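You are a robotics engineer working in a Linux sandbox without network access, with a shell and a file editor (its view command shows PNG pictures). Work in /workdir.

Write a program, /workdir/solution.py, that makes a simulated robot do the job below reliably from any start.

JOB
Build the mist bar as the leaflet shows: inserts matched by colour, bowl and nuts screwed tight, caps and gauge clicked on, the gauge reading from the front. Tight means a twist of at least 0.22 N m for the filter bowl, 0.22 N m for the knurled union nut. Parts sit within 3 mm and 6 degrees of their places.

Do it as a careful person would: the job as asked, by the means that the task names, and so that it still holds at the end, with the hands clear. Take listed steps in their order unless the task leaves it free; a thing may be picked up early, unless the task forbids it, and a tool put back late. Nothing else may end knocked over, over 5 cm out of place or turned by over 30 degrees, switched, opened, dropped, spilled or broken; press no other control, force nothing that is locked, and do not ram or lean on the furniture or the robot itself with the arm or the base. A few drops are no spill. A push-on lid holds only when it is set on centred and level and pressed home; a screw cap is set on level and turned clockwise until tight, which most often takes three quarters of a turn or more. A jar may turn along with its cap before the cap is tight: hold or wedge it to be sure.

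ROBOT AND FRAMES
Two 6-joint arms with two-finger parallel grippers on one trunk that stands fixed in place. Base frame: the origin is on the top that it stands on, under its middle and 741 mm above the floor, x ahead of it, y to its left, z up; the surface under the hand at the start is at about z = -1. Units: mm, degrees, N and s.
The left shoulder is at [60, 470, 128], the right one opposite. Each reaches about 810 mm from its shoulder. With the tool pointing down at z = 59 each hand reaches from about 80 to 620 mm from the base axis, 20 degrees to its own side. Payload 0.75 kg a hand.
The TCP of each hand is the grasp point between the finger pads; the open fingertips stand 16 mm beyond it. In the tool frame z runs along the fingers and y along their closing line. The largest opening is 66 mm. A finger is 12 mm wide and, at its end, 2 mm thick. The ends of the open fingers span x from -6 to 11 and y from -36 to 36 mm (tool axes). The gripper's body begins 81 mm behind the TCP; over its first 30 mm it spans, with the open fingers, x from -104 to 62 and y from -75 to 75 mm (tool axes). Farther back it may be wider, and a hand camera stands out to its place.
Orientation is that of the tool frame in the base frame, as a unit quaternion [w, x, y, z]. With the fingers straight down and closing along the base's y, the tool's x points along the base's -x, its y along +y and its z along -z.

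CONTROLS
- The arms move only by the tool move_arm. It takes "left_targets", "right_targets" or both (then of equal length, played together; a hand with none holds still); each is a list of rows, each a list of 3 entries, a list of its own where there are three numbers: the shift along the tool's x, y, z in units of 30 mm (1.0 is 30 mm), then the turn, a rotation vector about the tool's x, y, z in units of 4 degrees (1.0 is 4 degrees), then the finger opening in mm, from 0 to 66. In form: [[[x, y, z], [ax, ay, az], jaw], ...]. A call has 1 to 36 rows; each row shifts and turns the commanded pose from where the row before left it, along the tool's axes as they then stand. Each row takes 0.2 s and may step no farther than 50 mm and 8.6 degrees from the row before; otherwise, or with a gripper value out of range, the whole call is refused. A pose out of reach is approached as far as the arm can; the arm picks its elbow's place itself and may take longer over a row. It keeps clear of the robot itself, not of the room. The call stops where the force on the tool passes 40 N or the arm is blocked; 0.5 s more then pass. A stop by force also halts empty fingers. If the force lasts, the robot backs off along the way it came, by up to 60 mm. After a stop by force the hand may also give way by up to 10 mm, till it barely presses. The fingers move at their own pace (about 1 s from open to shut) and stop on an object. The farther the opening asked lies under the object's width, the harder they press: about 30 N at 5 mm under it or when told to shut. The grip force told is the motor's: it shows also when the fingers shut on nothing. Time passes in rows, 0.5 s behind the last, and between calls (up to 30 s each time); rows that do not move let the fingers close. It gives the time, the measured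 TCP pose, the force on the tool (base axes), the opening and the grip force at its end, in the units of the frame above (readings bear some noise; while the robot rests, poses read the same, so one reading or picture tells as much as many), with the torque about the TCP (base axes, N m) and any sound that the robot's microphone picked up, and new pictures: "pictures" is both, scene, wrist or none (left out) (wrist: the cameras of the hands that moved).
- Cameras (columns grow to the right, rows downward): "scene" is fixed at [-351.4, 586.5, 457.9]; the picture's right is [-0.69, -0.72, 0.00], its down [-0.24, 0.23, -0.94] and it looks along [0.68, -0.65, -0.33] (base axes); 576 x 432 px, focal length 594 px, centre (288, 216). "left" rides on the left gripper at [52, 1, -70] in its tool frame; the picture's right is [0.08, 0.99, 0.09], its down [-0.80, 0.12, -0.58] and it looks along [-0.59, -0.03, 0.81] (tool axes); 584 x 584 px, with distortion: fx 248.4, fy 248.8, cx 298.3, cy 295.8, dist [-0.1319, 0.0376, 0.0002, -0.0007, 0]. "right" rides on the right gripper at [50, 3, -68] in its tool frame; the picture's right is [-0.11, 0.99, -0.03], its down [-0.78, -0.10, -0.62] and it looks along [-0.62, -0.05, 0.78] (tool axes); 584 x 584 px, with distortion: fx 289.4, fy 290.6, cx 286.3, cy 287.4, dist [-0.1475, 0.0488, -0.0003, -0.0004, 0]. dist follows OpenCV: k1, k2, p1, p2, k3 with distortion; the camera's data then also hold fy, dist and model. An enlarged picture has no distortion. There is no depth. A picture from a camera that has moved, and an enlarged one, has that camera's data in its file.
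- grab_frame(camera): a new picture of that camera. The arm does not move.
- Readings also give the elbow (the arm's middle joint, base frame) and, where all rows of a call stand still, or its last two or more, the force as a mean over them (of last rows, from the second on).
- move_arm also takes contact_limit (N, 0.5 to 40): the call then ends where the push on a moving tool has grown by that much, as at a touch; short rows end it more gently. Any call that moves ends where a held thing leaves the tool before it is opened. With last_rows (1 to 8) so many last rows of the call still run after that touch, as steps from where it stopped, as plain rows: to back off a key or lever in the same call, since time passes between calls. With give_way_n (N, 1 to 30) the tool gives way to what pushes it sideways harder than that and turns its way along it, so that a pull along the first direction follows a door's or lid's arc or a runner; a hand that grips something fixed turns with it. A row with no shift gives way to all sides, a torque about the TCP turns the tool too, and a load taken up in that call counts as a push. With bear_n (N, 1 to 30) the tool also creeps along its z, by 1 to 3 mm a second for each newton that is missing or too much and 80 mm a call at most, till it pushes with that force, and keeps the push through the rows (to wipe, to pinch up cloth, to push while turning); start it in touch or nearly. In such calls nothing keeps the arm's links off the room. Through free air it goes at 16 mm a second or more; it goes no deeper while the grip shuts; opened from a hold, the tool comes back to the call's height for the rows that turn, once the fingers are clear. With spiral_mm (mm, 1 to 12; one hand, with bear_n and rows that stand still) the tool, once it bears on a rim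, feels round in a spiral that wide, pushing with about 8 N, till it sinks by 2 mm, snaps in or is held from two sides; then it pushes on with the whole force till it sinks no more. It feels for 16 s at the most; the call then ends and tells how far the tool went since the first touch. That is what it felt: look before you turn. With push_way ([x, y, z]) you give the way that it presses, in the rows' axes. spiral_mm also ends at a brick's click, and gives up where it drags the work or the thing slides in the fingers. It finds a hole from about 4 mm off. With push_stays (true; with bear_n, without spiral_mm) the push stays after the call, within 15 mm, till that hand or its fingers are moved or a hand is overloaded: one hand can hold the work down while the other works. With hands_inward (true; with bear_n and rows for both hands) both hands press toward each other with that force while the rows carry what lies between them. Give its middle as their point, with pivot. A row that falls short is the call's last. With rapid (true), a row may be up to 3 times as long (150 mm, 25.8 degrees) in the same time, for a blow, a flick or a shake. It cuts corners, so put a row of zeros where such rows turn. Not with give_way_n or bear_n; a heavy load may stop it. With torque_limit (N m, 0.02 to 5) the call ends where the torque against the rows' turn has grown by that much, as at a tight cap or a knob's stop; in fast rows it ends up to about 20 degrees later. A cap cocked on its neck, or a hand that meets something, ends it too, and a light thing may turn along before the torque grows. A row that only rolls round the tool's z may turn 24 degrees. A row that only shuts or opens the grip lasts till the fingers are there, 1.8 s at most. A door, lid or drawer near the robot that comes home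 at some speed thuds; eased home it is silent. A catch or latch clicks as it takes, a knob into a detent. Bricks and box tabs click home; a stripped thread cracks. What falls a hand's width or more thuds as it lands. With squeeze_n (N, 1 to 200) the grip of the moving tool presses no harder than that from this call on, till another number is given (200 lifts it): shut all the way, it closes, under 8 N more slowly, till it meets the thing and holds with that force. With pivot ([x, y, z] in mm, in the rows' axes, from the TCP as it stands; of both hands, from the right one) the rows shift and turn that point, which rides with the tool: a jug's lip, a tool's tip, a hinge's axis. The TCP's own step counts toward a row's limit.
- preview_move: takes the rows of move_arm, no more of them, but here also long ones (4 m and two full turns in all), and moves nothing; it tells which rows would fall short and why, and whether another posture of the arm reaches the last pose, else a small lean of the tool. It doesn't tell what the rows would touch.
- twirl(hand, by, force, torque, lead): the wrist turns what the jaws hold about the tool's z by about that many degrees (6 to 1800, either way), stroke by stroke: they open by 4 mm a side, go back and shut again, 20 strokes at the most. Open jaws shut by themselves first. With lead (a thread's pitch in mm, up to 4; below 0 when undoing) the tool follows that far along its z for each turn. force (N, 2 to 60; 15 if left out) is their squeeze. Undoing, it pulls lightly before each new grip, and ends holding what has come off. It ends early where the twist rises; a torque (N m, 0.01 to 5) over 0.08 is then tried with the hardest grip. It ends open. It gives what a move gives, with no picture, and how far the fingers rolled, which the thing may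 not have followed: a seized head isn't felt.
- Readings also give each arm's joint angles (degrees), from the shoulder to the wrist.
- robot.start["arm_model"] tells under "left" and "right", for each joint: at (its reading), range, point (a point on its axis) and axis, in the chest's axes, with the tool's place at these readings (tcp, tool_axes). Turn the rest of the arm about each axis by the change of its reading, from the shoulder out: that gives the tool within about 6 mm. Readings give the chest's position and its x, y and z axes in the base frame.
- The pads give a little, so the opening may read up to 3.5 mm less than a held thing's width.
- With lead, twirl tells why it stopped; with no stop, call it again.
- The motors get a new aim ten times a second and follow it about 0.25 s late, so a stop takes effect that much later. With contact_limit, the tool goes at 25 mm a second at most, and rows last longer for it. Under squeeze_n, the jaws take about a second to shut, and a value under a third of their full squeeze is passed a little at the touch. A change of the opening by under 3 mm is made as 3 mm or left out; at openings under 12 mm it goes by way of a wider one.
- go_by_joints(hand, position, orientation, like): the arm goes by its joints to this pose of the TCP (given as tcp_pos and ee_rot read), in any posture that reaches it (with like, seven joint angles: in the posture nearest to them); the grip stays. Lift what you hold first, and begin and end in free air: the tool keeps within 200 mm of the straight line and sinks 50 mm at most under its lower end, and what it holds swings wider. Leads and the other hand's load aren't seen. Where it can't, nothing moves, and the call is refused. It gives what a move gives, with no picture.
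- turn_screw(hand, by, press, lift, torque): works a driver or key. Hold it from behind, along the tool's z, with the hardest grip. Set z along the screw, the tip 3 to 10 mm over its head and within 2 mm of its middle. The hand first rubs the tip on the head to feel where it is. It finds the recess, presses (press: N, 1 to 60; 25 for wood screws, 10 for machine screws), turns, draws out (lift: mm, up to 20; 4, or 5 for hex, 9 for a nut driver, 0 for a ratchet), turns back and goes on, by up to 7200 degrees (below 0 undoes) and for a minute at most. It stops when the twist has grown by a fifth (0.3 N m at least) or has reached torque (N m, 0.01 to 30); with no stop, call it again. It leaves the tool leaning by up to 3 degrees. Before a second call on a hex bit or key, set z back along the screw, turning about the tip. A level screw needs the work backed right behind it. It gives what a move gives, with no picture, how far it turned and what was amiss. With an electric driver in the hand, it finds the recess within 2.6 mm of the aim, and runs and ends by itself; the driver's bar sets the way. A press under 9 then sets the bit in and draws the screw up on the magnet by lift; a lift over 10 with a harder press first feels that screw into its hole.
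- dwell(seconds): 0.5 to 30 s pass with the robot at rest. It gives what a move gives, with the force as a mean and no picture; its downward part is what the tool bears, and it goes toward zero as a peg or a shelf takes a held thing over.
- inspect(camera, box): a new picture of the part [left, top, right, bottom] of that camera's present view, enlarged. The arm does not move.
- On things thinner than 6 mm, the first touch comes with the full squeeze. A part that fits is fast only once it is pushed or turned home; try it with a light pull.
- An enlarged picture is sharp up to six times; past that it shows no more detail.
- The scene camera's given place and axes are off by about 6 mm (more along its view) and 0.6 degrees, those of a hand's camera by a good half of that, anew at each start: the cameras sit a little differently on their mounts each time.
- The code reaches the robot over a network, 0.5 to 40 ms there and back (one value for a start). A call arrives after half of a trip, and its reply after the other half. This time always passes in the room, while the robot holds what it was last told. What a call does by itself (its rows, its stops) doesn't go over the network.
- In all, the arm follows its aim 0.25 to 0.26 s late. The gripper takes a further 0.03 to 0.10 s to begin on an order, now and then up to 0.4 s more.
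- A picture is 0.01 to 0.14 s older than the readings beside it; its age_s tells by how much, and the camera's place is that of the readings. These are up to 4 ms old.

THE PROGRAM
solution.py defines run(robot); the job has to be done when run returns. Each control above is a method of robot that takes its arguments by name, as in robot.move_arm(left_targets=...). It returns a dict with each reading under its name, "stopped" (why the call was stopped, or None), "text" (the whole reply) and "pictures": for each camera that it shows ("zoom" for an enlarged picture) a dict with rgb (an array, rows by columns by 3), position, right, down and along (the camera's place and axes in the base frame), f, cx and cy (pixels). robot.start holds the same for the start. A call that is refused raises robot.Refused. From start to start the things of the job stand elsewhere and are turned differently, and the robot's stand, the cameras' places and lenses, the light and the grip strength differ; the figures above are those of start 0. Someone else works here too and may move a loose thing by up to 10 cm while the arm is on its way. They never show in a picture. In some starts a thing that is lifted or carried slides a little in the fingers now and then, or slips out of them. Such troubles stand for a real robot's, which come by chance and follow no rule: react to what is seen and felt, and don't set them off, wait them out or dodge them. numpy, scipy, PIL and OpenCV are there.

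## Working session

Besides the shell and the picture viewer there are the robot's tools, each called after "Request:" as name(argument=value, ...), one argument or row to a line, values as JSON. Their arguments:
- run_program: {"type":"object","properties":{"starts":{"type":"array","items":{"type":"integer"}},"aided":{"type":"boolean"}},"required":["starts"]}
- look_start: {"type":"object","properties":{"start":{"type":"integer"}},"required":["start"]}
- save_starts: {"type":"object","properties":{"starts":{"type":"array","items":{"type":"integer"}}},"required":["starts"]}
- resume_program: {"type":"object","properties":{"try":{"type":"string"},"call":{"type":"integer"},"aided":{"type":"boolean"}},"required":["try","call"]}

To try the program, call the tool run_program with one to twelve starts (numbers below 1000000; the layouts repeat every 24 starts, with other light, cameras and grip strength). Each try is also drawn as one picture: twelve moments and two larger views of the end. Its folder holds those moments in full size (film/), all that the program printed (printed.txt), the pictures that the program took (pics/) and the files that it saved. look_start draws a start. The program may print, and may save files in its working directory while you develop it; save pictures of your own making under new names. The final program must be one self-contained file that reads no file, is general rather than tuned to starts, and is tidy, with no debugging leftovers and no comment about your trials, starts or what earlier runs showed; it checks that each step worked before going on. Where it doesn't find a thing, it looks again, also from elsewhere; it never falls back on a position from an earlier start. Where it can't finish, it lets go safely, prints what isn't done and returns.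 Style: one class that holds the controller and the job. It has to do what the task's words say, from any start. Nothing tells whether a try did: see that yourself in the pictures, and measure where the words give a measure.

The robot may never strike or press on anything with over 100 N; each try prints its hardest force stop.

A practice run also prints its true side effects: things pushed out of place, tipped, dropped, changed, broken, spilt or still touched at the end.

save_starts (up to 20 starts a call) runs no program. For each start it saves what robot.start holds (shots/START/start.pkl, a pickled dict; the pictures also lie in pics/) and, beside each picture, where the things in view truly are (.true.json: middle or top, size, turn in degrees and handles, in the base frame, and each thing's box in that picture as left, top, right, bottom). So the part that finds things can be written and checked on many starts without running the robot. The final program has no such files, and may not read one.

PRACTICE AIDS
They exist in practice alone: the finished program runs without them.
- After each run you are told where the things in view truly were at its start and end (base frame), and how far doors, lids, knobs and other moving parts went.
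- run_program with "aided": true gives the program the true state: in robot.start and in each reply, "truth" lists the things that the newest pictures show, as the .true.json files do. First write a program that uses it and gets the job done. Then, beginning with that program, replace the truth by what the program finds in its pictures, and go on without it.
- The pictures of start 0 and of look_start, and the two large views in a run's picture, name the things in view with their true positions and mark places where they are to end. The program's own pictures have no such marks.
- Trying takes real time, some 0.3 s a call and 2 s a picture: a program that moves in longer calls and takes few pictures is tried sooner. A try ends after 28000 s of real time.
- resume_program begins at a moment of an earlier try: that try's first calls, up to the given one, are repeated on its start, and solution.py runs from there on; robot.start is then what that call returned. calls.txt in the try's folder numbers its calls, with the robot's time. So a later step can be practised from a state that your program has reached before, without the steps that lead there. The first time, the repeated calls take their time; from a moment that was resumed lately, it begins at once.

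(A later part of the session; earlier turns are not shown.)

```bash
cd /workdir && cat src/80_handle*
```

```text
    # ------------------------------------------------------------------ close looks

    def look(self, arm, things, margin):
        """An enlarged picture of things, with some room around them."""
        angles = np.arange(8) * np.pi / 4
        view = self.snap(arm, np.vstack([
            carried(thing.pose, circle(self.radius(thing) + margin, level, angles)) for thing in things
            for level in (SHAPES[thing.kind][0][1] * self.scale - margin, self.height(thing) + margin)]))
        if arm.load and arm.load is not things[0]:
            view.held = [Record(kind=arm.load.kind, pose=view.tool @ arm.grip)]
        return view

    def neighbours(self, thing):
        """What stands near enough to hide some of a thing."""
        return [other for other in self.placed()
                if other is not thing and np.linalg.norm(other.pose[:2, 3] - thing.pose[:2, 3]) < 80]

    @staticmethod
    def sure(part):
        """The score from which a part counts as seen on the bar or in the hand, where a dark nut shows poorly."""
        return SURE - (0.1 if part.kind == "nut" else 0.02)

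    def forget(self, part):
        """Forget a part's place, so that it is looked for again."""
        self.misses.append((part.kind, self.middle(part)))
        part.pose = None

    def lose(self, part, why):
        self.forget(part)
        raise RuntimeError(f"the {part.kind} {why}")

    def lose_load(self, arm):
        part, arm.load = arm.load, None
        part.pose = self.tool(arm) @ arm.grip
        self.lose(part, "slipped out of the fingers")

    def colours(self, view, thing, points):
        """The colours at those of a thing's points that a view shows, and which these are."""
        points = carried(thing.pose, points * self.scale)
        seen = self.in_sight(view, points, [thing])
        column, row = project(view, points[seen]).round().astype(int).T
        return view.rgb[row, column].astype(float), seen

    def read_needle(self, view, gauge):
        """Turn a gauge's pose so that its x runs along the red needle. Returns whether the needle shows."""
        angles, radii = np.arange(360) * DEG, np.linspace(5, 12, 15)
        colours, seen = self.colours(view, gauge, circle(radii, 38, angles[:, None]).reshape(-1, 3))
        redness = np.zeros(len(seen))
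        redness[seen] = colours[:, 0] - colours[:, 1]
        redness[seen] -= np.median(redness[seen]) if seen.any() else 0
        redness = redness.reshape(len(angles), -1).mean(1)
        if redness.max() < 12:
            return False
        weights = np.maximum(0, redness - redness.max() / 2) * (np.abs(wrapped(angles - angles[redness.argmax()])) < 0.4)
        gauge.pose = gauge.pose @ frame(about_z(np.angle(weights @ np.exp(1j * angles))))
        return True

    def leaning(self, part):
        """Trials for a part that may lean on something, to any side."""
        middle, freedom = frame(part.pose[:3, :3], self.middle(part)), freedoms((4, 4, 4), (0.1, 0.1, 0), axes=part.pose)
        return [(middle @ frame(turn(tilt)) @ inverse(middle) @ part.pose, freedom, 10, 0.14)
                for tilt in circle(18 * DEG, 0, np.arange(6) * np.pi / 3)]

    def locate(self, arm, part):
        """Measure a loose part from close by, trying it both ways round."""
        middle, flipped = frame(origin=self.middle(part)), part.pose @ frame(about_y(np.pi), UP * self.height(part))
        if abs(part.pose[2, 2]) < 0.1:
            flipped = middle @ frame(about_z(np.pi)) @ inverse(middle) @ part.pose
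        freedom = self.resting_freedom(part, (5, 5, 2), 0.12, 0.01)
        trials = [(part.pose, freedom, 10, 0), (flipped, freedom, 10, 0.03)][:1 if part.kind in ("seal", "screen") else 2]
        view = self.look(arm, [part], 14)
        if not self.refit(part, view, trials + self.leaning(part), SURE):
            self.lose(part, "isn't where it was seen")
        if part.kind == "insert":
            self.check_colour(view, part)

    def check_colour(self, view, insert):
        """See that an insert isn't one of the others."""
        colours = self.colours(view, insert, skin("insert"))[0][None]
        loose = [part for part in self.parts if part.kind == "insert" and part.neck is None]
        seen = max(loose, key=lambda part: tone_of(part.tone, colours).mean())
        if seen is not insert:
            seen.pose = insert.pose
            self.lose(insert, "has another colour")

    def refit(self, part, view, trials, least):
        """Fit a part to a view in several trials, each a pose to start from, a freedom, a reach and a handicap by which
        it has to beat the others. The far-fetched ones are left out if an early one is good. Returns whether it shows."""
        best, hiding = least, self.neighbours(part)
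        for pose, freedom, reach, handicap in trials:
            if handicap > 0.1 and best > least + 0.12:
                break
            guess = Record(kind=part.kind, pose=pose)
            worth = self.fit([guess], [view], freedom, (reach, min(reach, 3.5), 1.3), hiding) - handicap
            if worth > best:
                best, part.pose = worth, guess.pose
        if part.kind == "gauge":
            self.read_needle(view, part)
        return best > least

    def measure_grip(self, arm, doubt=0.15):
        """Measure how the held part sits between the fingers, where it may have slid or swung."""
        part = arm.load
        part.pose = self.tool(arm) @ arm.grip
        view = self.look(arm, [part], 9)
        freedom = freedoms((1.5, 0.7, 1.5), (1.5 * DEG, 4 * DEG, 0), axes=view.tool)
        pinch = view.tool @ frame(origin=PINCH)
        trials = [(part.pose, size * freedom, max(1.2, 4 * size), handicap)
                  for size, handicap in ((doubt, 0), (1.2, 0.04), (3, 0.08))]
        trials += [(pinch @ frame(about_y(swung * DEG), UP * slid) @ inverse(pinch) @ part.pose, 2 * freedom, 8, 0.12)
                   for slid, swung in product((0, 7), (0, 20, -20, 45, -45))]
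        if not self.refit(part, view, trials, self.sure(part)):
            if self.opening(arm) < max(1.5, self.width(part) - 6):
                self.lose_load(arm)
            raise RuntimeError(f"the {part.kind} can't be made out between the fingers")
        before, arm.grip = arm.grip, inverse(view.tool) @ part.pose
        if angle_between(arm.grip[:3, 2], before[:3, 2]) > 11 * DEG:
            raise RuntimeError(f"the {part.kind} has swung between the fingers")

    def measure_neck(self, arm, neck, *more):
        """Measure a neck together with what is on it. Returns the view, which notes whether they showed."""
        stack = [neck, *neck.parts, *more]
        view, guesses = self.look(arm, stack, 8), [Record(kind=thing.kind, pose=thing.pose) for thing in stack]
        view.shows_neck = self.fit(guesses, [view], freedoms((1.5, 1.5, 0.5)), (5, 3, 1.5)) > SURE - 0.1
        for thing, guess in zip(stack, guesses) if view.shows_neck else ():
            thing.pose = guess.pose
        return view

    def fit_on_neck(self, part, neck, view):
        """Whether a view shows a part on its neck: where it is expected, or else higher, lower or askew."""
        how, freedom = HANDLING[part.kind], freedoms((1.5, 1.5, 3), (5 * DEG, 5 * DEG, 0))
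        levels = np.arange(how.tight or how.seat, how.meets[0] + 4, 7) * self.scale
        trials = [(part.pose, freedoms((0.7, 0.7, 2), (DEG, DEG, 0)), 6, 0), (part.pose, freedom, 8, 0.08)]
        trials += [(neck.pose @ frame(turn(tilt), UP * level), freedom, 8, 0.14)
                   for tilt in [0 * UP, *circle(16 * DEG, 0, np.arange(6) * np.pi / 3)] for level in levels]
        return self.refit(part, view, trials, self.sure(part))

    def is_over(self, part, thing, distance=20):
        return np.linalg.norm(self.middle(part)[:2] - thing.pose[:2, 3]) < distance

    def in_line(self, part, neck):
        """Whether a part stands upright on its neck's axis, at least as low as where it meets it."""
        return (self.is_over(part, neck, 3) and part.pose[2, 2] > np.cos(6 * DEG)
                and self.level(part, neck) < HANDLING[part.kind].meets[-1] + 3)

    def at_level(self, neck, level):
        return shifted(neck.pose, UP * level * self.scale)

    def level(self, part, neck):
        """The height of a part's foot over the bench, at nominal size."""
        return (part.pose[2, 3] - neck.pose[2, 3]) / self.scale

    def measure_thread(self, part, neck, view):
        """Put a threaded part at the level where it suits a view best as one body with its neck."""
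        def score(level):
            pair = [Record(kind=neck.kind, pose=neck.pose), Record(kind=part.kind, pose=self.at_level(neck, level))]
            return self.fit(pair, [view], freedoms((1.5, 1.5, 0.5)), (4, 1.5), neck.parts)

        levels = np.arange(HANDLING[part.kind].tight - 3, HANDLING[part.kind].seat + 7)
        scores = np.array([score(level) for level in levels])
        part.pose = self.at_level(neck, np.average(levels, weights=np.maximum(0, scores - scores.max() + 0.04)))

    def measure_fitted(self, arm, part, neck):
        """See that a part stands on its neck, and measure its level there."""
        how = HANDLING[part.kind]
        self.set_jaw(arm, 2 * self.radius(part) + 16)
        view = self.look(arm, [part], 14)
        if not self.fit_on_neck(part, neck, view):
            self.lose(part, "isn't on its seat")
        if how.tight and self.is_over(part, neck, 6) and self.level(part, neck) < how.seat + 7:
            self.measure_thread(part, neck, view)
        if not self.in_line(part, neck):
            raise RuntimeError(f"the {part.kind} sits askew")
        return self.level(part, neck)

    # ------------------------------------------------------------------ handling

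    def press(self, arm, goal, force, depth=np.inf, beyond=3.0):
        """Lower the tool to a pose or a little beyond it, pushing harder as it meets resistance: gently at first,
        and with up to a force over the last part of the way. A click ends it. Returns the way left."""
        def above(height):
            return self.motors_for(arm, shifted(goal, UP * height))

        give = arm_jacobian(arm.shoulder, above(0), goal[:3, 3])[2] / STIFFNESS
        band, downward = self.friction(arm, above(0)), (above(-3) - above(0)) / (0.08 * DEG)
        lead = np.clip(np.clip(arm.aim - self.joints(arm), -band, band) + band * downward, -band, band)
        push, stalls = 0.0, 0
        left = target = self.tool(arm)[2, 3] - goal[2, 3]
        for _ in range(40):
            lead += (0.1 if stalls else 0.4) * (above(left) - self.joints(arm))
            target = min(target, left - np.clip(left + 1, 0, 3))
            aim = above(target) + lead - give * push
            stopped = self.play(arm, [(arm.aim + aim) / 2, aim], free=False)
            before, left = left, self.tool(arm)[2, 3] - goal[2, 3]
            stalls = stalls + 1 if before - left < 0.8 else 0
            most = force if left < depth else min(force, GENTLE)
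            held_up = stalls >= 2 and (self.push_on(arm) > most + 4 or push > most + 10)
            if stopped or self.clicked or held_up or left < -beyond or self.push_on(arm) > 36:
                break
            push += (3 if most <= GENTLE else 4.5) if stalls else -min(push, 2.0) * (before - left > 4)
        self.play(arm, np.linspace(arm.aim, self.joints(arm), 3), free=False)
        return left

    def miss(self, arm, tool):
        """How far the point between the pads is from where a tool pose has it."""
        return carried(self.tool(arm), PINCH) - carried(tool, PINCH)

    def reach_down(self, arm, tool, rise):
        """Come down onto a tool pose from some way above it."""
        self.glide(arm, self.backed(tool, rise))
        self.settle(arm, self.backed(tool, rise), across=1.5, along=4)
        self.glide(arm, tool, 7)
        self.settle(arm, tool, PINCH, across=0.8, along=1.0, tries=5)
        if np.linalg.norm(self.miss(arm, tool)) > 5:
            self.holdups.append(tool)
            raise RuntimeError("the fingers are held up on their way down")

    def close_on(self, arm, part):
        arm.jaw = 0.0
        self.play(arm, [arm.aim], free=False, squeeze_n=HANDLING[part.kind].squeeze)
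        if not self.holds(arm, part):
            self.lose(part, "isn't felt between the fingers")

    def let_go(self, arm, rise):
        """Open the fingers a little and lift them off what they held."""
        if arm.load:
            arm.load.pose, arm.load = self.tool(arm) @ arm.grip, None
        if arm.jaw == 0:
            self.set_jaw(arm, max(14.0, self.opening(arm) + 9))
        self.rise(arm, rise)

    def rise(self, arm, distance):
        """Lift the tool, as far as the arm reaches."""
        tool = self.tool(arm)
        path = self.line(arm, tool, self.backed(tool, distance), 8) if distance > 3 else []
        self.follow(arm, [q for q in path if self.in_range(q, -4 * DEG)])

    def lift_load(self, arm):
        """Lift the held part off the bench, and off whatever it is threaded on."""
        part = arm.load
        part.pose = self.tool(arm) @ arm.grip
        tops = [thing.pose[2, 3] + self.height(thing) for thing in self.placed() if self.is_over(part, thing)]
        self.rise(arm, max([45] + [top + 12 - part.pose[2, 3] for top in tops]))

    def approach(self, part, neck):
        """Bring a hand over a loose part and locate it from there. Returns the move that is to be made with it."""
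        for _ in range(4):
            move, before = self.plan_move(part, neck), part.pose
            move.arm.jaw = min(66.0, self.width(part) + 30)
            self.travel(move.arm, self.backed(before @ inverse(move.grip), 55))
            self.locate(move.arm, part)
            change = inverse(before) @ part.pose
            if np.linalg.norm(change[:3, 3]) < 6 and np.linalg.norm(turn_of(change)) < 8 * DEG:
                return move
        raise RuntimeError(f"the {part.kind} doesn't keep still")

    def pick(self, part, move):
        arm, tool = move.arm, part.pose @ inverse(move.grip)
        jaws = np.minimum(66, self.width(part) + np.array([9] if part.kind == "seal" else [22, 14, 8]))
        q, obstacles = self.motors_for(arm, tool), self.obstacles(but=part)
        rooms = np.array([self.clearance(arm, q, jaw, obstacles) for jaw in jaws])
        self.set_jaw(arm, jaws[np.argmax(rooms >= min(2.0, rooms.max()))])
        self.reach_down(arm, tool, 12 if part.kind in ("seal", "insert") else 24)
        self.close_on(arm, part)
        self.clicked = part.stuck = False
        arm.load, arm.grip = part, inverse(self.tool(arm)) @ part.pose
        arm.grip[1, 3] = move.grip[1, 3]
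        self.lift_load(arm)
        self.measure_grip(arm, doubt=1)

    def carrying(self, arm, goal):
        """The tool pose that brings the held part to a pose."""
        return goal @ inverse(arm.grip)

    def set_down(self, arm, goal, measured=True):
        """Put the held part down on the bench."""
        self.travel(arm, shifted(self.carrying(arm, goal), 35 * UP))
        if measured:
            self.measure_grip(arm)
        tool = self.carrying(arm, goal)
        hover = shifted(tool, (6 if measured else 20) * UP)
        self.glide(arm, hover, 8)
        self.settle(arm, hover, arm.grip[:3, 3], across=2, along=2)
        self.press(arm, tool, GENTLE)
        self.let_go(arm, 50)

    def over_neck(self, arm, neck, goal, level):
        """The tool pose that holds the part's foot at a nominal height on the axis of what stands on a neck."""
        guide = next((part for part in neck.parts if part.kind == "riser" and level > 90), neck).pose
        height = neck.pose[2, 3] + level * self.scale
        return self.carrying(arm, frame(goal[:3, :3], np.r_[carried(guide, UP * (height - guide[2, 3]))[:2], height]))

    def sight_neck(self, arm, neck, goal):
        """Measure a neck with the load swung aside from over it, and then line the load up with it."""
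        def room(pose):
            return self.clearance(arm, self.reachable(arm, pose), self.opening(arm), obstacles, loaded=True)

        top = max(self.level(thing, neck) + self.height(thing) / self.scale for thing in [neck] + neck.parts)
        obstacles, wrist = self.obstacles(), frame(origin=-WRIST_TO_TCP * UP)
        swings = [wrist @ frame(about_y(-angle * DEG)) @ inverse(wrist) for angle in (8, 7, 6)]
        hovers = [self.over_neck(arm, neck, goal, top + lift) for lift in range(20, 110, 10)]
        hover = next((pose for pose in hovers if room(pose @ swings[0]) >= min(8, room(hovers[0]))), hovers[-1])
        for swing in swings:
            self.travel(arm, hover @ swing)
            before, view = neck.pose, self.measure_neck(arm, neck)
            if view.shows_neck and np.linalg.norm((neck.pose - before)[:2, 3]) < 1.2:
                break
        if not view.shows_neck:
            raise RuntimeError(f"the {neck.kind} doesn't look as it should")
        for part in [part for part in neck.parts if part.kind in ("screen", "insert", "riser")][-1:]:
            freedom = freedoms((0.6, 0.6, 0.3), (DEG, DEG, 0))
            if self.fit([part], [view], freedom, (3, 1.2), self.neighbours(part)) < SURE - 0.08:
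                raise RuntimeError(f"the {part.kind} doesn't show on its neck")
        self.measure_grip(arm)
        self.travel(arm, self.over_neck(arm, neck, goal, top + 13))
        self.settle(arm, self.over_neck(arm, neck, goal, top + 11), arm.grip[:3, 3], across=1.5, along=4)

    def pass_onto(self, arm, neck, goal, meet):
        """Lower the held part over the edge that it meets at some height, feeling around if it catches there.
        From the last such edge it goes on to where it is let go."""
        part = arm.load
        how = HANDLING[part.kind]
        end = RELEASE.get(part.kind, how.seat) if meet == how.meets[-1] else meet - 7
        force, beyond = (how.push, 3.0) if end == how.seat else (GENTLE, -1.0)
        for tries, nudge in enumerate(NUDGES):
            if meet == how.meets[0] and tries in (0, 2):
                self.sight_neck(arm, neck, goal)
            hover = shifted(self.over_neck(arm, neck, goal, meet + 4), nudge)
            self.glide(arm, hover, 6)
            if meet == how.meets[0] or tries:
                self.measure_grip(arm)
            hover = shifted(self.over_neck(arm, neck, goal, meet + 3.5), nudge)
            self.settle(arm, hover, arm.grip[:3, 3], across=0.45, along=2)
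            low = shifted(self.over_neck(arm, neck, goal, end), nudge)
            left = self.press(arm, low, force, meet - end - 3, beyond)
            if self.clicked or left < max(3.0, meet - end - 4) or part.kind == "seal":
                return
        raise RuntimeError(f"the {part.kind} catches on its way down")

    def press_home(self, arm, part, seat, force):
        """Press on a part's top with the fingertips."""
        how, rotation = HANDLING[part.kind], self.tool(arm)[:3, :3]
        top = seat[:3, 3] + UP * self.height(part)
        lowest = FINGERTIPS - np.array([np.clip(40 * rotation[2, 0], -3.5, 3.5), 0, 0])
        tool = frame(rotation, top - rotation @ lowest)
        above = shifted(tool, UP * (max(0.0, part.pose[2, 3] - seat[2, 3]) + 5))
        self.glide(arm, shifted(above, 8 * UP), 8)
        self.set_jaw(arm, max(3.0, how.pad * self.scale))
        self.glide(arm, above, 5)
        self.settle(arm, above, lowest, across=0.6)
        part.pose[2, 3] = seat[2, 3] + max(0.0, self.press(arm, tool, force, beyond=5))
        self.rise(arm, 30)

    def mount(self, arm, neck, goal):
        """Set the held part on its neck, push it down and let go of it."""
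        part = arm.load
        how, slides = HANDLING[part.kind], part.kind == "nut"
        for meet in how.meets:
            self.pass_onto(arm, neck, goal, meet)
        self.let_go(arm, self.height(part) - how.pinch + (3 if slides else 18))
        if slides or self.level(part, neck) < how.seat:
            part.pose[:3, 3] = self.seat_of(part, neck)[:3, 3]

    def send_home(self, arm, part, neck):
        """Look at a part on its neck, and press on it, harder each time, till it is down on its seat or has clicked."""
        how = HANDLING[part.kind]
        for force in (24, 27, 30, 32, None) if how.push > 8 else (10, 14, 18, None):
            proud = self.measure_fitted(arm, part, neck) - how.seat
            if self.clicked or proud < (3.8 if how.tight else 2.0) and not (part.kind in CLICKING and force):
                return
            if force:
                self.press_home(arm, part, self.seat_of(part, neck), force)
        part.stuck = True
        raise RuntimeError(f"the {part.kind} doesn't go home")

    def twist_on(self, arm, part):
        """The torque about its axis with which a part resists a clockwise turn."""
        lever = (self.tool(arm)[:3, 3] - part.pose[:3, 3]) / 1000
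        return self.reading[arm.name + "_wrist_torque"][2] + np.cross(lever, self.reading[arm.name + "_force"])[2]

    def holds(self, arm, part):
        return max(1.5, self.width(part) - 4.5) < self.opening(arm) < self.width(part) + 2.5

    def stroke(self, arm, part, neck, tilt, spins, drags):
        """Turn a part clockwise in short steps, and in shorter ones where it resists, till the stroke ends, the twist
        is well beyond tight or the fingers begin to slide off. Returns the last spin and the highest twist."""
        (spin, last), resists, most = spins, False, 0.0
        while most < 1.7 * TIGHT_TORQUE and spin > last + (-5 if resists else 1) * DEG:
            step = 2 * DEG if resists else min(12 * DEG, spin - last)
            level = max(HANDLING[part.kind].tight, self.level(part, neck) - PITCH * step / (2 * np.pi))
            spin, part.pose = spin - step, self.at_level(neck, level)
            tool = self.holding(part, tilt, spin)
            stopped = self.follow(arm, [self.motors_for(arm, tool)], free=False)
            if stopped or np.linalg.norm(self.miss(arm, tool)[:2]) > 4.5 or not self.holds(arm, part):
                break
            twist = self.twist_on(arm, part) - np.median(drags)
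            most = max(most, twist)
            resists = twist > (0.3 if resists else 0.5) * TIGHT_TORQUE or most > TIGHT_TORQUE
            drags += [] if resists else [self.twist_on(arm, part)]
        return spin, most

    def screw(self, arm, part, neck):
        """Turn a part that rests on its thread clockwise, stroke by stroke, till it is tight."""
        how = HANDLING[part.kind]
        part.pose = self.at_level(neck, np.clip(self.level(part, neck), how.tight, how.seat))
        top = max(thing.pose[2, 3] + self.height(thing) for thing in neck.parts + [part]) + 32
        self.rise(arm, top - self.tool(arm)[2, 3])
        arm, tilt, (first, last) = self.plan_strokes(part, arm)
        arm.jaw, twist, drags = self.width(part) + 8, 0.0, [0.06] * 3
        self.travel(arm, self.raised(self.holding(part, tilt, first), top))
        self.reach_down(arm, self.holding(part, tilt, first), 24)
        for _ in range(int(12 * np.pi / (first - last)) + 5):
            self.close_on(arm, part)
            spin, twist = self.stroke(arm, part, neck, tilt, (first, last), drags)
            self.set_jaw(arm, self.width(part) + 8)
            if twist > 1.5 * TIGHT_TORQUE:
                break
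            if np.linalg.norm(self.miss(arm, self.holding(part, tilt, spin))[:2]) > 6:
                raise RuntimeError(f"the fingers slid off the {part.kind}")
            back = [self.holding(part, tilt, spin) for spin in np.arange(first, spin, -7 * DEG)[::-1]]
            self.follow(arm, [self.motors_for(arm, tool) for tool in back])
            self.settle(arm, back[-1], PINCH, across=0.8, along=1.0, tries=4)
        self.rise(arm, 28)
        proud = min(self.level(part, neck) + 1, self.measure_fitted(arm, part, neck)) - how.tight
        self.rise(arm, top - self.tool(arm)[2, 3])
        if twist < 1.5 * TIGHT_TORQUE or proud > 3:
            raise RuntimeError(f"the {part.kind} didn't screw down tight")
        print(f"A {part.kind} is tight at {twist:.2f} N m.")
```

```bash
cd /workdir && cat src/70_plan* src/90_job*
```

```text
    # ------------------------------------------------------------------ keeping clear

    def obstacles(self, but=None):
        """Points on all that stands on the bench."""
        return np.vstack(self.fixtures + [carried(thing.pose, skin(thing.kind) * self.scale) for thing in self.placed(but)])

    def clearance(self, arm, q, jaw, obstacles, loaded=False):
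        """How far the hand, the forearm and perhaps the load keep from obstacles and the bench, beyond a margin."""
        tool, joints, _ = arm_chain(arm.shoulder, q + self.joint_error(arm, q))
        local = (obstacles - tool[:3, 3]) @ tool[:3, :3]
        body = local[(local[:, 2] < -30) & (np.abs(local[:, 1]) < 120)]
        near = local[(local[:, 2] < 110) & (np.abs(local[:, 0]) < 80) & (np.abs(local[:, 1]) < 100)]
        gaps = [np.maximum(low - body, body - high).max(1) - 5 for low, high in HAND_BOXES]
        x, y, z = near[:, 0], np.abs(near[:, 1]) - jaw / 2, near[:, 2]
        levels, *faces = np.array(FINGER[::-1]).T
        back, front, inner, outer = (np.interp(z, levels, face) for face in faces)
        gaps.append(np.max([back - x, x - front, inner - y, y - outer, z - 16, -80 - z], 0) - 2.5)
        high = obstacles[obstacles[:, 2] > min(joints[2:4, 2]) - 90] - joints[2]
        forearm = unit(joints[3] - joints[2])
        gaps.append(np.linalg.norm(high - np.outer(np.clip(high @ forearm, 0, FOREARM), forearm), axis=1) - 45)
        outlines = [(finger_corners(jaw, 1), 0), (finger_corners(jaw, -1), 0), (HAND_CORNERS, 6)]
        if loaded and arm.load:
            x, y, z = carried(inverse(arm.grip), near).T
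            gaps.append(np.max([np.hypot(x, y) - self.radius(arm.load), -z, z - self.height(arm.load)], 0) - 2.5)
            outlines.append((carried(arm.grip, skin(arm.load.kind) * self.scale), HOLDER_TOP - BOARD_TOP))
        for corners, margin in outlines:
            corners = carried(tool, corners.reshape(-1, 3))
            gaps.append(corners[:, 2] - self.floor(corners) - margin)
        return np.concatenate(gaps + [[30.0]]).min()

    @staticmethod
    def raised(pose, height):
        return shifted(pose, UP * max(0.0, height - pose[2, 3]))

    def reachable(self, arm, pose):
        """Motor angles for a pose, drawn in toward the shoulder and leaned as far as the arm needs."""
        inward = unit((arm.shoulder - pose[:3, 3]) * (1, 1, 0))
        for drawn in range(0, 400, 8):
            q = self.motors_for(arm, shifted(pose, inward * drawn))
            if q[2] > JOINT_LOW[2]:
                break
        return np.clip(q, JOINT_LOW, JOINT_HIGH)

    def parking(self, arm):
        return self.reachable(arm, self.outlook(arm, 0, 260, 0, 0, 0))

    def route_room(self, arm, route, obstacles):
        """The least room along a route, where more is asked the farther the tool is from both of its ends."""
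        corners = [arm.aim] + route
        path = np.vstack([np.linspace(a, b, int(np.abs((b - a) * (1, 1, 1, 1, 1, 0.3)).max() / (2.5 * DEG)) + 2)
                          for a, b in zip(corners[:-1], corners[1:])])
        places = np.array([arm_chain(arm.shoulder, q)[0][:3, 3] for q in path])
        asked = np.clip(0.3 * np.linalg.norm(places[:, None] - places[[0, -1]], axis=2).min(1), 0, 22)
        jaw = max(self.opening(arm), arm.jaw)
        room = np.array([self.clearance(arm, q, jaw, obstacles, loaded=True) for q in path]) - asked
        return room.min() - min(room[0], room[-1], 6)

    def route_to(self, arm, end):
        """Swing to motor angles by the lowest route that keeps clear."""
        obstacles, best = self.obstacles(), (-np.inf, None)
        ends = self.tool(arm), self.tool_at(arm, end)
        for height in (0, 150, 195, 240, 290, 350, 400):
            route = [self.reachable(arm, self.raised(pose, height)) for pose in ends if pose[2, 3] < height] + [end]
            room = self.route_room(arm, route, obstacles)
            if room > best[0] + 0.5:
                best = room, route
            if room > -1:
                break
        self.swing(arm, best[1], np.interp(np.linalg.norm((ends[1] - ends[0])[:3, 3]), (50, 150), (15, 40)))

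    def park(self, arm):
        if np.abs(self.joints(arm) - self.parking(arm)).max() > 8 * DEG:
            self.route_to(arm, self.parking(arm))

    def travel(self, arm, goal):
        """Bring one hand to a pose, or as near as it gets, with the other one out of the way."""
        self.park(self.other(arm))
        self.route_to(arm, self.reachable(arm, goal))

    # ------------------------------------------------------------------ choosing grips

    def width(self, part):
        return HANDLING[part.kind].width * self.scale

    def grip_on(self, part, tilt, spin):
        """A part's pose in the tool frame, with the hand tilted against its axis and spun about it."""
        how, rotation = HANDLING[part.kind], about_y(np.pi + tilt * DEG)
        depth = 8 if part.kind == "bowl" else 12 if abs(tilt) < 30 else 13.5
        origin = (PINCH[0], 0, depth) - rotation @ (0, how.aside, how.pinch) * self.scale
        return frame(rotation @ about_z(-spin), origin)

    def holding(self, part, tilt, spin):
        """The tool pose for such a grip on a part where it is."""
        return part.pose @ inverse(self.grip_on(part, tilt, spin))

    @staticmethod
    def backed(tool, distance):
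        """A tool pose drawn back upward, square to the fingers' closing line."""
        return shifted(tool, unit(UP - tool[:3, 1] * tool[2, 1]) * distance)

    def awkwardness(self, arm, tool, jaw, rise, obstacles):
        """A cost for coming down to a tool pose from some way above it: for little room, and for joints near their ends."""
        if tool[2, 2] > -0.45 or abs(tool[2, 1]) > 0.55:
            return np.inf
        ends = [self.motors_for(arm, self.backed(tool, back)) for back in (0, rise)]
        slack = min(np.minimum(q - JOINT_LOW, JOINT_HIGH - q).min() for q in ends) / DEG
        room = np.inf
        for q in np.linspace(*ends, int(rise / 30) + 2) if slack > 0 else ():
            room = min(room, self.clearance(arm, q, jaw, obstacles))
            if room < -1.5:
                break
        if slack <= 0 or room < -1.5:
            return np.inf
        return (np.interp(room, (-1.5, 0, 2, 10), (25, 6, 2, 0)) + np.interp(slack, (0, 5, 20), (8, 3, 0))
                + 15 * abs(tool[2, 1]) + abs(ends[0][3]) + 0.2 * abs(ends[0][5]) + self.hindrance(arm, tool))

    def hindrance(self, arm, tool):
        """A cost for a pose that the arm may not get to: close to its own base, or like one where it was held up."""
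        base = carried(inverse(tool), np.r_[arm.shoulder[:2], 30])
        gap = min(np.linalg.norm(base - np.clip(base, *box)) for box in HAND_BOXES + [FINGERS_BOX])
        alike = [np.linalg.norm((pose - tool)[:3, 3]) < 20 and np.linalg.norm((pose - tool)[:3, :3]) < 0.6
                 for pose in self.holdups]
        return np.interp(gap, (100, 125, 160), (50, 12, 0)) + 60 * sum(alike)

    def spin_costs(self, arm, part, pose, tilt, rise):
        """The awkwardness of holding a part at a pose, for each of the spins."""
        obstacles = self.obstacles(but=part)
        away = np.linalg.norm(obstacles[:, :2] - pose[:2, 3], axis=1)
        obstacles = obstacles[away < 130 + 1.3 * obstacles[:, 2] + abs(tilt)]
        tools = [pose @ inverse(self.grip_on(part, tilt, spin)) for spin in SPINS]
        return np.array([self.awkwardness(arm, tool, self.width(part) + 8, rise, obstacles) for tool in tools])

    def seat_of(self, part, neck):
        """A part's pose when it has been set on its neck."""
        return neck.pose @ frame(about_z(NEEDLE), UP * HANDLING[part.kind].seat * self.scale)

    def free_spots(self, part):
        """Bare places on the bench where a part can be set down: in easy reach of either arm, and of both."""
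        obstacles, shoulders = self.obstacles(but=part), np.array([arm.shoulder[:2] for arm in self.arms.values()])
        spots = np.array(list(product(np.arange(-100, 620, 12.0), np.arange(-480, 481, 12.0), [self.table])))
        bench = Delaunay(np.vstack([obstacles[obstacles[:, 2] < 5], *[board.corners for board in self.boards]])[:, :2])
        spots = spots[(bench.find_simplex(spots[:, :2]) >= 0) & (self.floor(spots, self.radius(part) + 20) <= self.table)]
        room = cKDTree(obstacles[:, :2]).query(spots[:, :2])[0] - self.radius(part)
        costs = np.interp(room, (10, 25, 70), (500, 40, 0)) + 0.04 * np.linalg.norm(spots - part.pose[:3, 3], axis=1)
        strain = np.interp(np.linalg.norm(spots[:, None, :2] - shoulders, axis=2), (150, 330, 450, 560, 900),
                           (60, 0, 0, 25, 400))
        chosen = []
        for reach in 2 * [*strain.T, strain.sum(1)]:
            chosen.append(spots[np.argmin(costs + reach)])
            costs += 30 * (np.linalg.norm(spots - chosen[-1], axis=1) < 70)
        return chosen

    def cheapest_move(self, part, poses, tilts, rise):
        """The first move on the cheapest way of a part from the first of these poses to the last, by way of the others."""
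        rises = [30] * (len(poses) - 1) + [rise]
        costs, moves = np.full((len(poses), len(poses)), np.inf), {}
        for arm, tilt in product(self.arms.values(), tilts):
            spins = [self.spin_costs(arm, part, pose, tilt, up) for pose, up in zip(poses, rises)
                     if pose is not poses[-1] or tilt in FITTING_TILTS]
            for (i, take), (j, give) in permutations(enumerate(spins), 2):
                last = j == len(poses) - 1
                keyed = part.kind == "gauge" and (last or poses[i][2, 2] > 0.9)
                a, b = [(take + give).argmin()] * 2 if keyed else (take.argmin(), give.argmin())
                cost = 25 + take[a] + give[b] + 0.4 * min(abs(tilt), 25)
                if cost < costs[i, j]:
                    costs[i, j] = cost
                    moves[i, j] = Record(arm=arm, grip=self.grip_on(part, tilt, SPINS[a]), last=last,
                                         goal=poses[j] @ frame(about_z(SPINS[b] - SPINS[a])))
        totals, onward = dijkstra(np.where(np.isfinite(costs), costs, 0).T.copy(), indices=len(poses) - 1,
                                  return_predecessors=True)
        return totals[0], moves.get((0, onward[0]))

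    def plan_move(self, part, neck):
        """The next move of a part toward its neck: straight there if a hand can, else to a better pose on the bench."""
        how, seat = HANDLING[part.kind], self.seat_of(part, neck)
        if part.kind in RELEASE:
            seat = self.at_level(neck, RELEASE[part.kind] + 3)
        rise = neck.pose[2, 3] + how.meets[0] * self.scale + 14 - seat[2, 3]
        for tilts, enough in (([0], 36), (FITTING_TILTS, 56)):
            cost, move = self.cheapest_move(part, [part.pose, seat], tilts, rise)
            if cost < enough:
                return move
        spots = self.free_spots(part)
        standing = [self.resting(part.kind, part.tone, 0, 2.0 * k, spot) for k, spot in enumerate(spots)]
        lying = [self.resting(part.kind, part.tone, tilt * DEG, np.arctan2(*(arm.shoulder - spot)[1::-1]) + yaw, spot)
                 for tilt in RESTS[part.kind][1:2] for arm, spot in zip(self.arms.values(), spots)
                 for yaw in (2.2, np.pi, -2.2)]
        upright = part.pose[2, 2] > 0.95
        for rests, tilts, enough in ((standing, FITTING_TILTS + ([] if upright else TURNING_TILTS[:6]), 95),
                                     (standing + lying, FITTING_TILTS + TURNING_TILTS, np.inf)):
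            cost, move = self.cheapest_move(part, [part.pose] + [rest.pose for rest in rests] + [seat], tilts, rise)
            if cost < enough:
                return move
        self.lose(part, "can't be taken where it was seen")

    def plan_strokes(self, part, present):
        """The arm, the tilt, and the first and last spin of the longest clockwise stroke that keeps clear."""
        best = Record(worth=0)
        for tilt, arm in product(FITTING_TILTS, (present, self.other(present))):
            if best.worth > 17 - 0.7 * abs(tilt):
                break
            costs = self.spin_costs(arm, part, part.pose, tilt, 20)
            rolls = [self.motors_for(arm, part.pose @ inverse(self.grip_on(part, tilt, spin)))[5] for spin in SPINS]
            for first, length in product(range(len(SPINS)), range(3, 25)):
                run = first - np.arange(length + 1)
                worth = (min(length, 9) + 0.3 * length + 10) - 0.7 * abs(tilt) - costs[run].max()
                if worth > best.worth and np.abs(np.diff(np.take(rolls, run))).max() < 1:
                    best = Record(worth=worth, arm=arm, tilt=tilt, spins=SPINS[first] - np.array([0, length * SPINS[1]]))
        if not best.worth:
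            raise RuntimeError(f"no hand has room to turn the {part.kind}")
        return best.arm, best.tilt, best.spins

    # ------------------------------------------------------------------ the job

    def steps_left(self):
        """The leaflet's steps that are still to be done, in its order: each a kind of part and its neck."""
        filter_neck, socket, *ports = self.necks
        steps = [(kind, filter_neck) for kind in ("seal", "screen", "bowl")]
        steps += [(kind, port) for kind in ("insert", "riser", "nut", "cap") for port in ports] + [("gauge", socket)]
        return [(kind, neck) for kind, neck in steps if all(part.kind != kind for part in neck.parts)]

    def parts_for(self, kind, neck):
        """The loose parts of a kind that may go on a neck; an insert has to match the colour of its ring."""
        return [part for part in self.parts
                if part.kind == kind and part.neck is None and (kind != "insert" or part.tone == neck.tone)]

    def choose_part(self, kind, neck):
        """That one of like parts which leaves the least to be handed over."""
        necks = [other for needed, other in self.steps_left() if needed == kind]

        def strain(part, neck):
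            reach = min(max(np.linalg.norm(thing.pose[:2, 3] - arm.shoulder[:2]) for thing in (part, neck))
                        for arm in self.arms.values())
            way = np.linalg.norm(part.pose[:2, 3] - neck.pose[:2, 3])
            return np.clip(reach, 520, 640) + 0.01 * way - 500 * (way < 15)

        return min(permutations(self.parts_for(kind, neck)), key=lambda order: sum(map(strain, order, necks)))[0]

    def stand_bowl_up(self):
        """A bowl that lies on its side would roll away at a touch of its board."""
        for bowl in 3 * self.parts_for("bowl", self.necks[0]):
            self.search("bowl")
            if abs(bowl.pose[2, 2]) < 0.5:
                move = self.approach(bowl, self.necks[0])
                self.pick(bowl, move)
                if move.last:
                    self.put_aside(move.arm)
                else:
                    self.set_down(move.arm, move.goal)

    def do_step(self, kind, neck):
        self.stand_bowl_up()
        self.search(kind)
        part = self.choose_part(kind, neck)
        for _ in range(5):
            move = self.approach(part, neck)
            if self.in_line(part, neck) and not part.stuck:
                break
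            self.pick(part, move)
            if move.last:
                self.mount(move.arm, neck, move.goal)
                break
            self.set_down(move.arm, move.goal)
        else:
            raise RuntimeError(f"the {kind} can't be brought into a good grip")
        self.send_home(move.arm, part, neck)
        if HANDLING[kind].tight:
            self.screw(move.arm, part, neck)
        if kind == "gauge" and angle_between(part.pose[:3, 0], self.seat_of(part, neck)[:3, 0]) > 4.5 * DEG:
            part.stuck = True
            raise RuntimeError("the gauge doesn't read from the front")
        part.neck = neck
        neck.parts.append(part)

    def put_aside(self, arm):
        """Set the held part down on a bare spot: standing if the grip allows that, else as it can rest."""
        part = arm.load
        self.lift_load(arm)
        part.pose = self.tool(arm) @ arm.grip
        hang = angle_between(part.pose[:3, 2], UP)
        spin = frame((about_z(np.arctan2(*part.pose[1::-1, 2])) @ about_y(hang)).T @ part.pose[:3, :3])
        obstacles, best = self.obstacles(), Record(cost=np.inf)
        for tilt, yaw, spot in product(np.array(RESTS[part.kind]) * DEG, SPINS[::3], self.free_spots(part)):
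            goal = self.resting(part.kind, part.tone, tilt, yaw, spot).pose @ spin
            cost = self.awkwardness(arm, self.carrying(arm, goal), self.width(part) + 9, 30, obstacles)
            cost = min(cost + 40 * (tilt > 0), 300) + abs(tilt - hang)
            if cost < best.cost:
                best = Record(cost=cost, goal=goal)
        self.set_down(arm, best.goal, measured=False)

    def free_hands(self):
        """Put down what is held, and lift the hands off the work."""
        for arm in self.arms.values():
            if arm.load:
                self.put_aside(arm)
            elif self.tool(arm)[2, 3] < 170:
                self.let_go(arm, 60)

    def shows_on(self, part, neck):
        """Whether a part shows on a neck in one of three slanting views."""
        for sway in (20, -20, 30):
            arm = self.point_at(self.middle(part), 120, 0, sway)
            if self.fit_on_neck(part, neck, self.measure_neck(arm, neck, part)):
                return True
        return False

    def check_neck(self, kind, neck):
        """See what is on a neck: the part that was to go there, or else those before it. What isn't there is forgotten."""
        fitted = neck.parts
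        strays = [part for part in self.parts_for(kind, neck) if part.pose is None or self.is_over(part, neck)]
        for count, part in list(enumerate(fitted + strays[:1]))[::-1]:
            neck.parts, part.neck = fitted[:count], None
            part.pose = self.seat_of(part, neck) if part.pose is None else part.pose
            if self.shows_on(part, neck):
                if count < len(fitted) and self.in_line(part, neck):
                    neck.parts, part.neck = fitted[:count + 1], neck
                return
            self.forget(part)

    def recover(self, kind, neck):
        """Make a fresh start after a setback."""
        near = any(np.linalg.norm((self.tool(arm) - neck.pose)[:2, 3]) < 60 for arm in self.arms.values())
        self.free_hands()
        if near:
            self.check_neck(kind, neck)

    def assemble(self):
        """Work through the steps, and take one up again after a setback unless it has had too many."""
        setbacks, troubled = Counter(), None
        while self.steps_left():
            kind, neck = troubled or self.steps_left()[0]
            try:
                (self.recover if troubled else self.do_step)(kind, neck)
                troubled = None
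            except Exception as setback:
                print("Setback:", setback)
                troubled = kind, neck
                setbacks[kind, id(neck)] += 4 if isinstance(setback, LookupError) else 1
                if setbacks[kind, id(neck)] > 7:
                    raise

    def withdraw(self):
        """Let go of everything and take the hands away from the work."""
        for _ in range(3):
            try:
                self.free_hands()
                for arm in sorted(self.arms.values(), key=lambda arm: self.tool(arm)[2, 3]):
                    self.park(arm)
                return
            except Exception as setback:
                print("Setback:", setback)

    def build(self):
        try:
            self.survey()
            self.assemble()
            print("The mist bar is built.")
        except Exception as trouble:
            left = [kind for kind, _ in self.steps_left()] if self.necks else list(TONES)
            print(f"Given up: {trouble}. Not fitted: {', '.join(left)}.")
        self.withdraw()


def run(robot):
    MistBarBuilder(robot).build()
```

```bash
cd /workdir && cat src/00_head* src/07_bench*; grep -n "" runs/062_start103/out.txt | tail -60 | cut -c1-220
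```

```text
"""Builds the mist bar of the leaflet with two soft arms and their hand cameras.

The arms first calibrate themselves from overlapping pictures of the bench. Every part is a
body of revolution: it is spotted by colour, located by fitting its outline to the pictures,
measured again between the fingers, fitted, and checked in place before the next one is taken.
Lengths are in mm and angles in radians unless a name says otherwise.
"""
from collections import Counter
from functools import lru_cache
from itertools import combinations, permutations, product
from types import SimpleNamespace as Record

import cv2
import numpy as np
from scipy.linalg import block_diag
from scipy.sparse import coo_matrix
from scipy.sparse.csgraph import connected_components, dijkstra
from scipy.spatial import Delaunay, cKDTree
from scipy.spatial.transform import Rotation

cv2.setNumThreads(1)

DEG = np.pi / 180
UP = np.array([0.0, 0.0, 1.0])
HANDS = ("left", "right")

# The arms: link lengths, the bend built into the upper arm, and the joints with their ranges and stiffness.
UPPER_ARM, FOREARM, WRIST_TO_TCP, ELBOW_CRANK = 305.85, 300.0, 199.7, 11.227 * DEG
JOINTS = [0, 1, 3, 4, 5, 6]
JOINT_LOW = np.array([-170, -95, 24, -120, 14, -170]) * DEG
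JOINT_HIGH = np.array([170, 67, 170, 120, 123, 170]) * DEG
STIFFNESS = np.array([250, 250, 320, 100, 100, 100]) * 1000.0
# How far friction keeps each joint behind its aim, and how the shoulder's friction and droop grow with its burden.
FRICTION = np.array([0.15, 0.7, 0.45, 0.12, 0.21, 0.09]) * DEG
BURDEN_FRICTION, BURDEN_DROOP = 0.47 * DEG, 0.8 * DEG
# Expected size of the calibration terms: joint offsets, sag, camera shift and camera turn.
CALIBRATION_SPREAD = np.r_[np.array([1, 1, 1, 2, 2, 2, .3, .3, .6, .6]) * DEG, [3.5] * 3, [0.3 * DEG] * 3]

# Views from above everything on the bench: bearing (toward the other arm), radius, and in degrees
# the hand's roll, its lean outward and its lean sideways.
TRAVEL_HEIGHT = 335.0
SURVEY = [(-20, 330, 0, 0, 0), (5, 250, 120, 0, 0), (15, 470, -25, 18, 0), (30, 380, -110, 0, 15),
          (40, 300, 20, -10, -15), (48, 520, 0, 22, 0), (60, 440, 100, 5, 0), (70, 400, -50, 0, -12),
          (78, 470, 10, 12, 10), (95, 250, 40, 0, 0), (125, 260, -20, 8, 0)]

# A finger in sections along the tool's z: its back and front (x), and its inner and outer face beyond the opening.
FINGER = [(16, -0.5, 9, 0, 1.5), (0, -7, 13, 1.3, 8), (-20, -15, 17, 3, 17), (-37, -22, 21, 4.5, 24),
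          (-55, -27, 30, 6, 27)]
# The point between the pads at which parts are held, and the middle between the fingertips.
PINCH, FINGERTIPS = (3.5, 0, 12), (4, 0, 16)
# The rest of the hand as boxes in the tool frame, and a box round both fingers.
HAND_BOXES = [((-35, -75, -112), (33, 75, -80)), ((-112, -24, -140), (-35, 24, -92)), ((33, -10, -93), (62, 10, -70)),
              ((-35, -30, -220), (25, 30, -110))]
FINGERS_BOX = ((-15, -36, -80), (15, 36, 16))
HAND_CORNERS = np.array([list(product(*zip(*box))) for box in HAND_BOXES])
# The robot's own parts on the bench, as profiles: the base of each arm, and that of the leaning mast between them.
ARM_BASE = [(120, 0), (110, 12), (70, 12), (70, 60), (55, 62), (50, 220)]
MAST_BASE, MAST_LEAN = [(56, 0), (54, 56), (43, 58), (43, 112), (22, 114)], 0.4
SPINS = np.arange(36) * 10 * DEG
# Half the cells of a scan across an outline, and the fit's score from which a part counts as seen.
SCAN, SURE = 24, 0.28

# The tilts in degrees at which a part can rest, the height at which it shows best when it stands, and its tones.
RESTS = {"seal": (0,), "screen": (0, 90), "bowl": (0, 88, 180), "insert": (0, 74, 108), "riser": (0, 92),
         "nut": (0, 90, 180), "cap": (0, 90), "gauge": (0, 90, 52, 180)}
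TELLTALE = {"seal": 7, "screen": 58, "bowl": 40, "insert": 15, "riser": 52, "nut": 17, "cap": 15, "gauge": 37}
TONES = {"seal": ["red"], "screen": ["white"], "bowl": ["blue"], "insert": ["blue", "red", "green"],
         "riser": ["white"] * 3, "nut": ["dark"] * 3, "cap": ["yellow"] * 3, "gauge": ["white"]}
GREY = ("nut", "gauge")

# The bar, with x from the filter toward the outlets and its front toward -y: its necks, and boxes that hold it.
NECKS = [("filter", 0), ("socket", 67.5), ("port", 129.5), ("port", 191), ("port", 252.5)]
BAR_BOXES = [((-27, -18, 0), (277, 18, 45)), ((-60, -11, 12), (292, 11, 36)), ((28, -39, 0), (46, 39, 6)),
             ((213, -39, 0), (231, 39, 6)), ((28, -21, 0), (46, 21, 48)), ((213, -21, 0), (231, 21, 48))]
BOARD_SIZES, BOARD_TOP, HOLDER_TOP = [(220, 190), (170, 170)], 10.0, 19.0
# How far the leaflet leans back for each mm of its height.
LEAFLET_SLOPE = 0.577

# The plan of the bench on which pictures are compared: the size of a cell, its corner and its cells along x and y.
CELL, PLAN_CORNER, PLAN_SIZE = 2.5, np.array([-350.0, -850.0]), (480, 680)

# How a part is held and fitted. pinch: the grip's height over its foot; aside: the grip's distance from its axis;
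# meets: the heights of its foot where it passes onto something; seat: that height at the end, and tight: after
# screwing; squeeze and push: forces in N; pad: the opening with which the fingertips can press on its top.
HANDLING = {
    "seal": Record(pinch=7.5, aside=21.95, width=4.9, squeeze=15, meets=[69], seat=49, tight=None, push=20, pad=41),
    "screen": Record(pinch=42, aside=0, width=24.4, squeeze=15, meets=[75], seat=50, tight=None, push=12, pad=20),
    "bowl": Record(pinch=40, aside=0, width=44.8, squeeze=200, meets=[110, 69], seat=63.5, tight=56.6, push=3, pad=0),
    "insert": Record(pinch=22.5, aside=0, width=11.8, squeeze=25, meets=[63], seat=51.5, tight=None, push=8, pad=0),
    "riser": Record(pinch=40, aside=0, width=16.8, squeeze=25, meets=[79], seat=65, tight=None, push=8, pad=0),
    "nut": Record(pinch=10.5, aside=0, width=30.8, squeeze=200, meets=[135, 110], seat=60, tight=54.3, push=3, pad=24),
    "cap": Record(pinch=7.5, aside=0, width=18, squeeze=200, meets=[135], seat=124.2, tight=None, push=10, pad=0),
    "gauge": Record(pinch=28, aside=0, width=40, squeeze=200, meets=[63], seat=52, tight=None, push=14, pad=34),
}
# Two parts are let go above their seats: the seal is pressed down from there, and a nut slides down by itself.
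RELEASE = {"seal": 66.5, "nut": 80}
GENTLE = 3
CLICKING = ("cap", "gauge")
PITCH = 2.0
TIGHT_TORQUE = 0.22
# Seen from above, the needle at rest points this far from the bar's x when the gauge reads from the front.
NEEDLE = -135 * DEG
# The angles in degrees between the hand and a part's axis: for fitting it, and for turning it over on the bench.
FITTING_TILTS = [0, 10, -10, 20, -20]
TURNING_TILTS = [38, -38, 48, -48, 60, -60, 90, -90, 135, -135]
# Sideways steps with which a part that catches on an edge is tried again.
NUDGES = np.array([(0, 0, 0), (0, 0, 0), (1, 0, 0), (-0.5, 0.9, 0), (-0.5, -0.9, 0), (-1.7, 0, 0), (0.9, 1.5, 0),
                   (0.9, -1.5, 0)])
20:99   plan left 48 296,36,-2 7s
21:102   needle False 0.0 off -4.9
22:102   locate gauge 0.42 d -0.0,-0.3,-1.4 r 0.1,-0.0 at 401.5,302.5,18.3 #0 [0.42,0.11]
23:110   shut -2.0 31.0
24:112   needle False 0.0 off -4.8
25:112   grip gauge 0.49 d 0.1,0.9,0.5 r -0.3,0.3 at 400.4,304.9,62.7 #0 [0.49,0.49,0.49]
26:115   needle True -50.6 off -22.1
27:115   grip gauge 0.53 d 0.0,-0.1,-0.1 r 0.0,-0.1 at 294.3,37.4,33.7 #0 [0.53,0.52,0.52]
28:117   unsettled set_down 75.5,-3.2,69.7 -15.0,-11.2,-20.6 F -0,-2,-5
29:119   ! stopped in row 9 (left hand): the force on the tool passed its limit at 53 N (the readings None
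30:120   press 71.1/-5 54.2/-6 32.1/3 32.1/1 xy -65.3,27.4
31:122   plan left 0  0s
32:124   needle False 0.0 off 44.0
33:124   locate gauge 0.03 d 0.0,0.0,0.0 r 0.0,0.0 at 202.0,57.7,37.1 #0 [0.03,0.02,0.03 0.04] NO
34:124 SETBACK RuntimeError("the gauge isn't where it was seen")
35:125 recovered []
36:125 STEP gauge 1 136s
37:134   needle False 0.0 off -34.0
38:134   confirm gauge 0.34 d 0.0,0.0,0.0 r 0.0,0.0 at 133.8,-109.2,16.7 #1 [0.06,0.34,0.08 0.34] NO
39:134 stock 1 missing ['gauge'] []
40:143   needle False 0.0 off 41.4
41:143   confirm gauge 0.39 d 0.2,0.1,1.0 r 0.2,-0.4 at 279.4,19.1,34.3 #16 [0.03,0.11,0.03 0.40]
42:143 stock 1 missing [] ['gauge 279,19,15 t180']
43:143   plan left -135 315,114,18 19s
44:145   needle False 0.0 off 41.4
45:145   locate gauge 0.37 d -2.1,-0.1,0.3 r 0.4,-0.1 at 278.0,18.3,35.5 #0 [0.37,0.09,0.38 0.38]
46:153   shut -1.9 31.3
47:155   needle False 0.0 off 41.7
48:155   grip gauge 0.43 d 0.5,0.8,-2.1 r -0.2,0.8 at 279.0,17.2,79.4 #0 [0.43,0.43,0.42]
49:157   needle False 0.0 off -12.5
50:157   grip gauge 0.34 d -0.1,-0.0,-0.0 r 0.0,-0.2 at 314.1,114.4,53.1 #0 [0.34,0.34,0.35 0.35]
51:163   press 6.8/3 3.7/2 1.0/4 0.8/5 0.7/8 0.8/0 xy -0.8,-0.4
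52:165   plan left 60 296,36,-2 11s
53:168   needle False 0.0 off -11.8
54:168   locate gauge 0.36 d -1.1,4.0,0.8 r -0.1,-0.5 at 317.3,111.2,17.6 #0 [0.36,0.01,0.19 0.36]
55:174   shut -2.0 31.1
56:176   needle False 0.0 off -11.7
57:176   grip gauge 0.39 d 0.2,0.9,-0.4 r -0.0,-0.2 at 317.5,109.7,63.9 #0 [0.39,0.39,0.38]
58:178   needle False 0.0 off 51.7
59:178   grip gauge 0.39 d -0.1,-0.0,0.3 r -0.1,0.1 at 294.0,38.5,32.7 #0 [0.39,0.40,0.39]
60:186   press 5.6/2 4.3/2 2.5/3 0.2/3 0.2/3 0.2/6 0.2/10 0.3/-0 xy -0.2,-0.2
61:188   plan left 0  0s
62:191   needle True -56.9 off 30.3
63:191   locate gauge 0.58 d -1.5,1.2,0.5 r -0.3,-0.2 at 296.2,37.6,-1.8 #0 [0.58,0.37]
64:191   plan left 0  0s
65:193   needle True -0.2 off 30.2
66:193   locate gauge 0.59 d -1.0,0.4,-0.1 r -0.3,-0.3 at 297.3,37.2,-1.7 #0 [0.59,0.37]
67:198   shut -2.0 31.4
68:200   needle True 0.4 off 30.5
69:200   grip gauge 0.56 d 0.1,0.5,-0.7 r 1.9,0.2 at 297.6,37.3,44.9 #0 [0.56,0.55,0.55]
70:202   neck socket 0.52 d 0.0,0.5,1.6 r 0.0,0.0 at 187.5,124.5,-1.1 
71:203   needle True -0.0 off 0.3
72:203   grip gauge 0.59 d 0.0,0.0,0.0 r 0.0,0.0 at 194.5,94.3,145.9 #0 [0.59,0.59,0.59]
73:207   needle True 0.1 off 0.2
74:207   grip gauge 0.56 d 0.0,0.0,0.0 r 0.0,0.0 at 187.3,124.8,66.4 #0 [0.56,0.56,0.56]
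75:217   ! None snap
76:218   press 16.0/3 12.8/0 9.8/2 7.0/4 5.1/4 2.9/5 0.8/4 0.6/6 0.3/16 0.3/15 -0.4/16 -0.3/2 xy 0.2,0.0
77:222   needle True 0.3 off 0.2
78:222   fitted gauge 0.57 d -0.1,0.3,0.6 r -0.4,-0.1 at 188.0,124.5,49.7 #0 [0.57,0.57]
79:224 END 0 319s clock 2002.3
```

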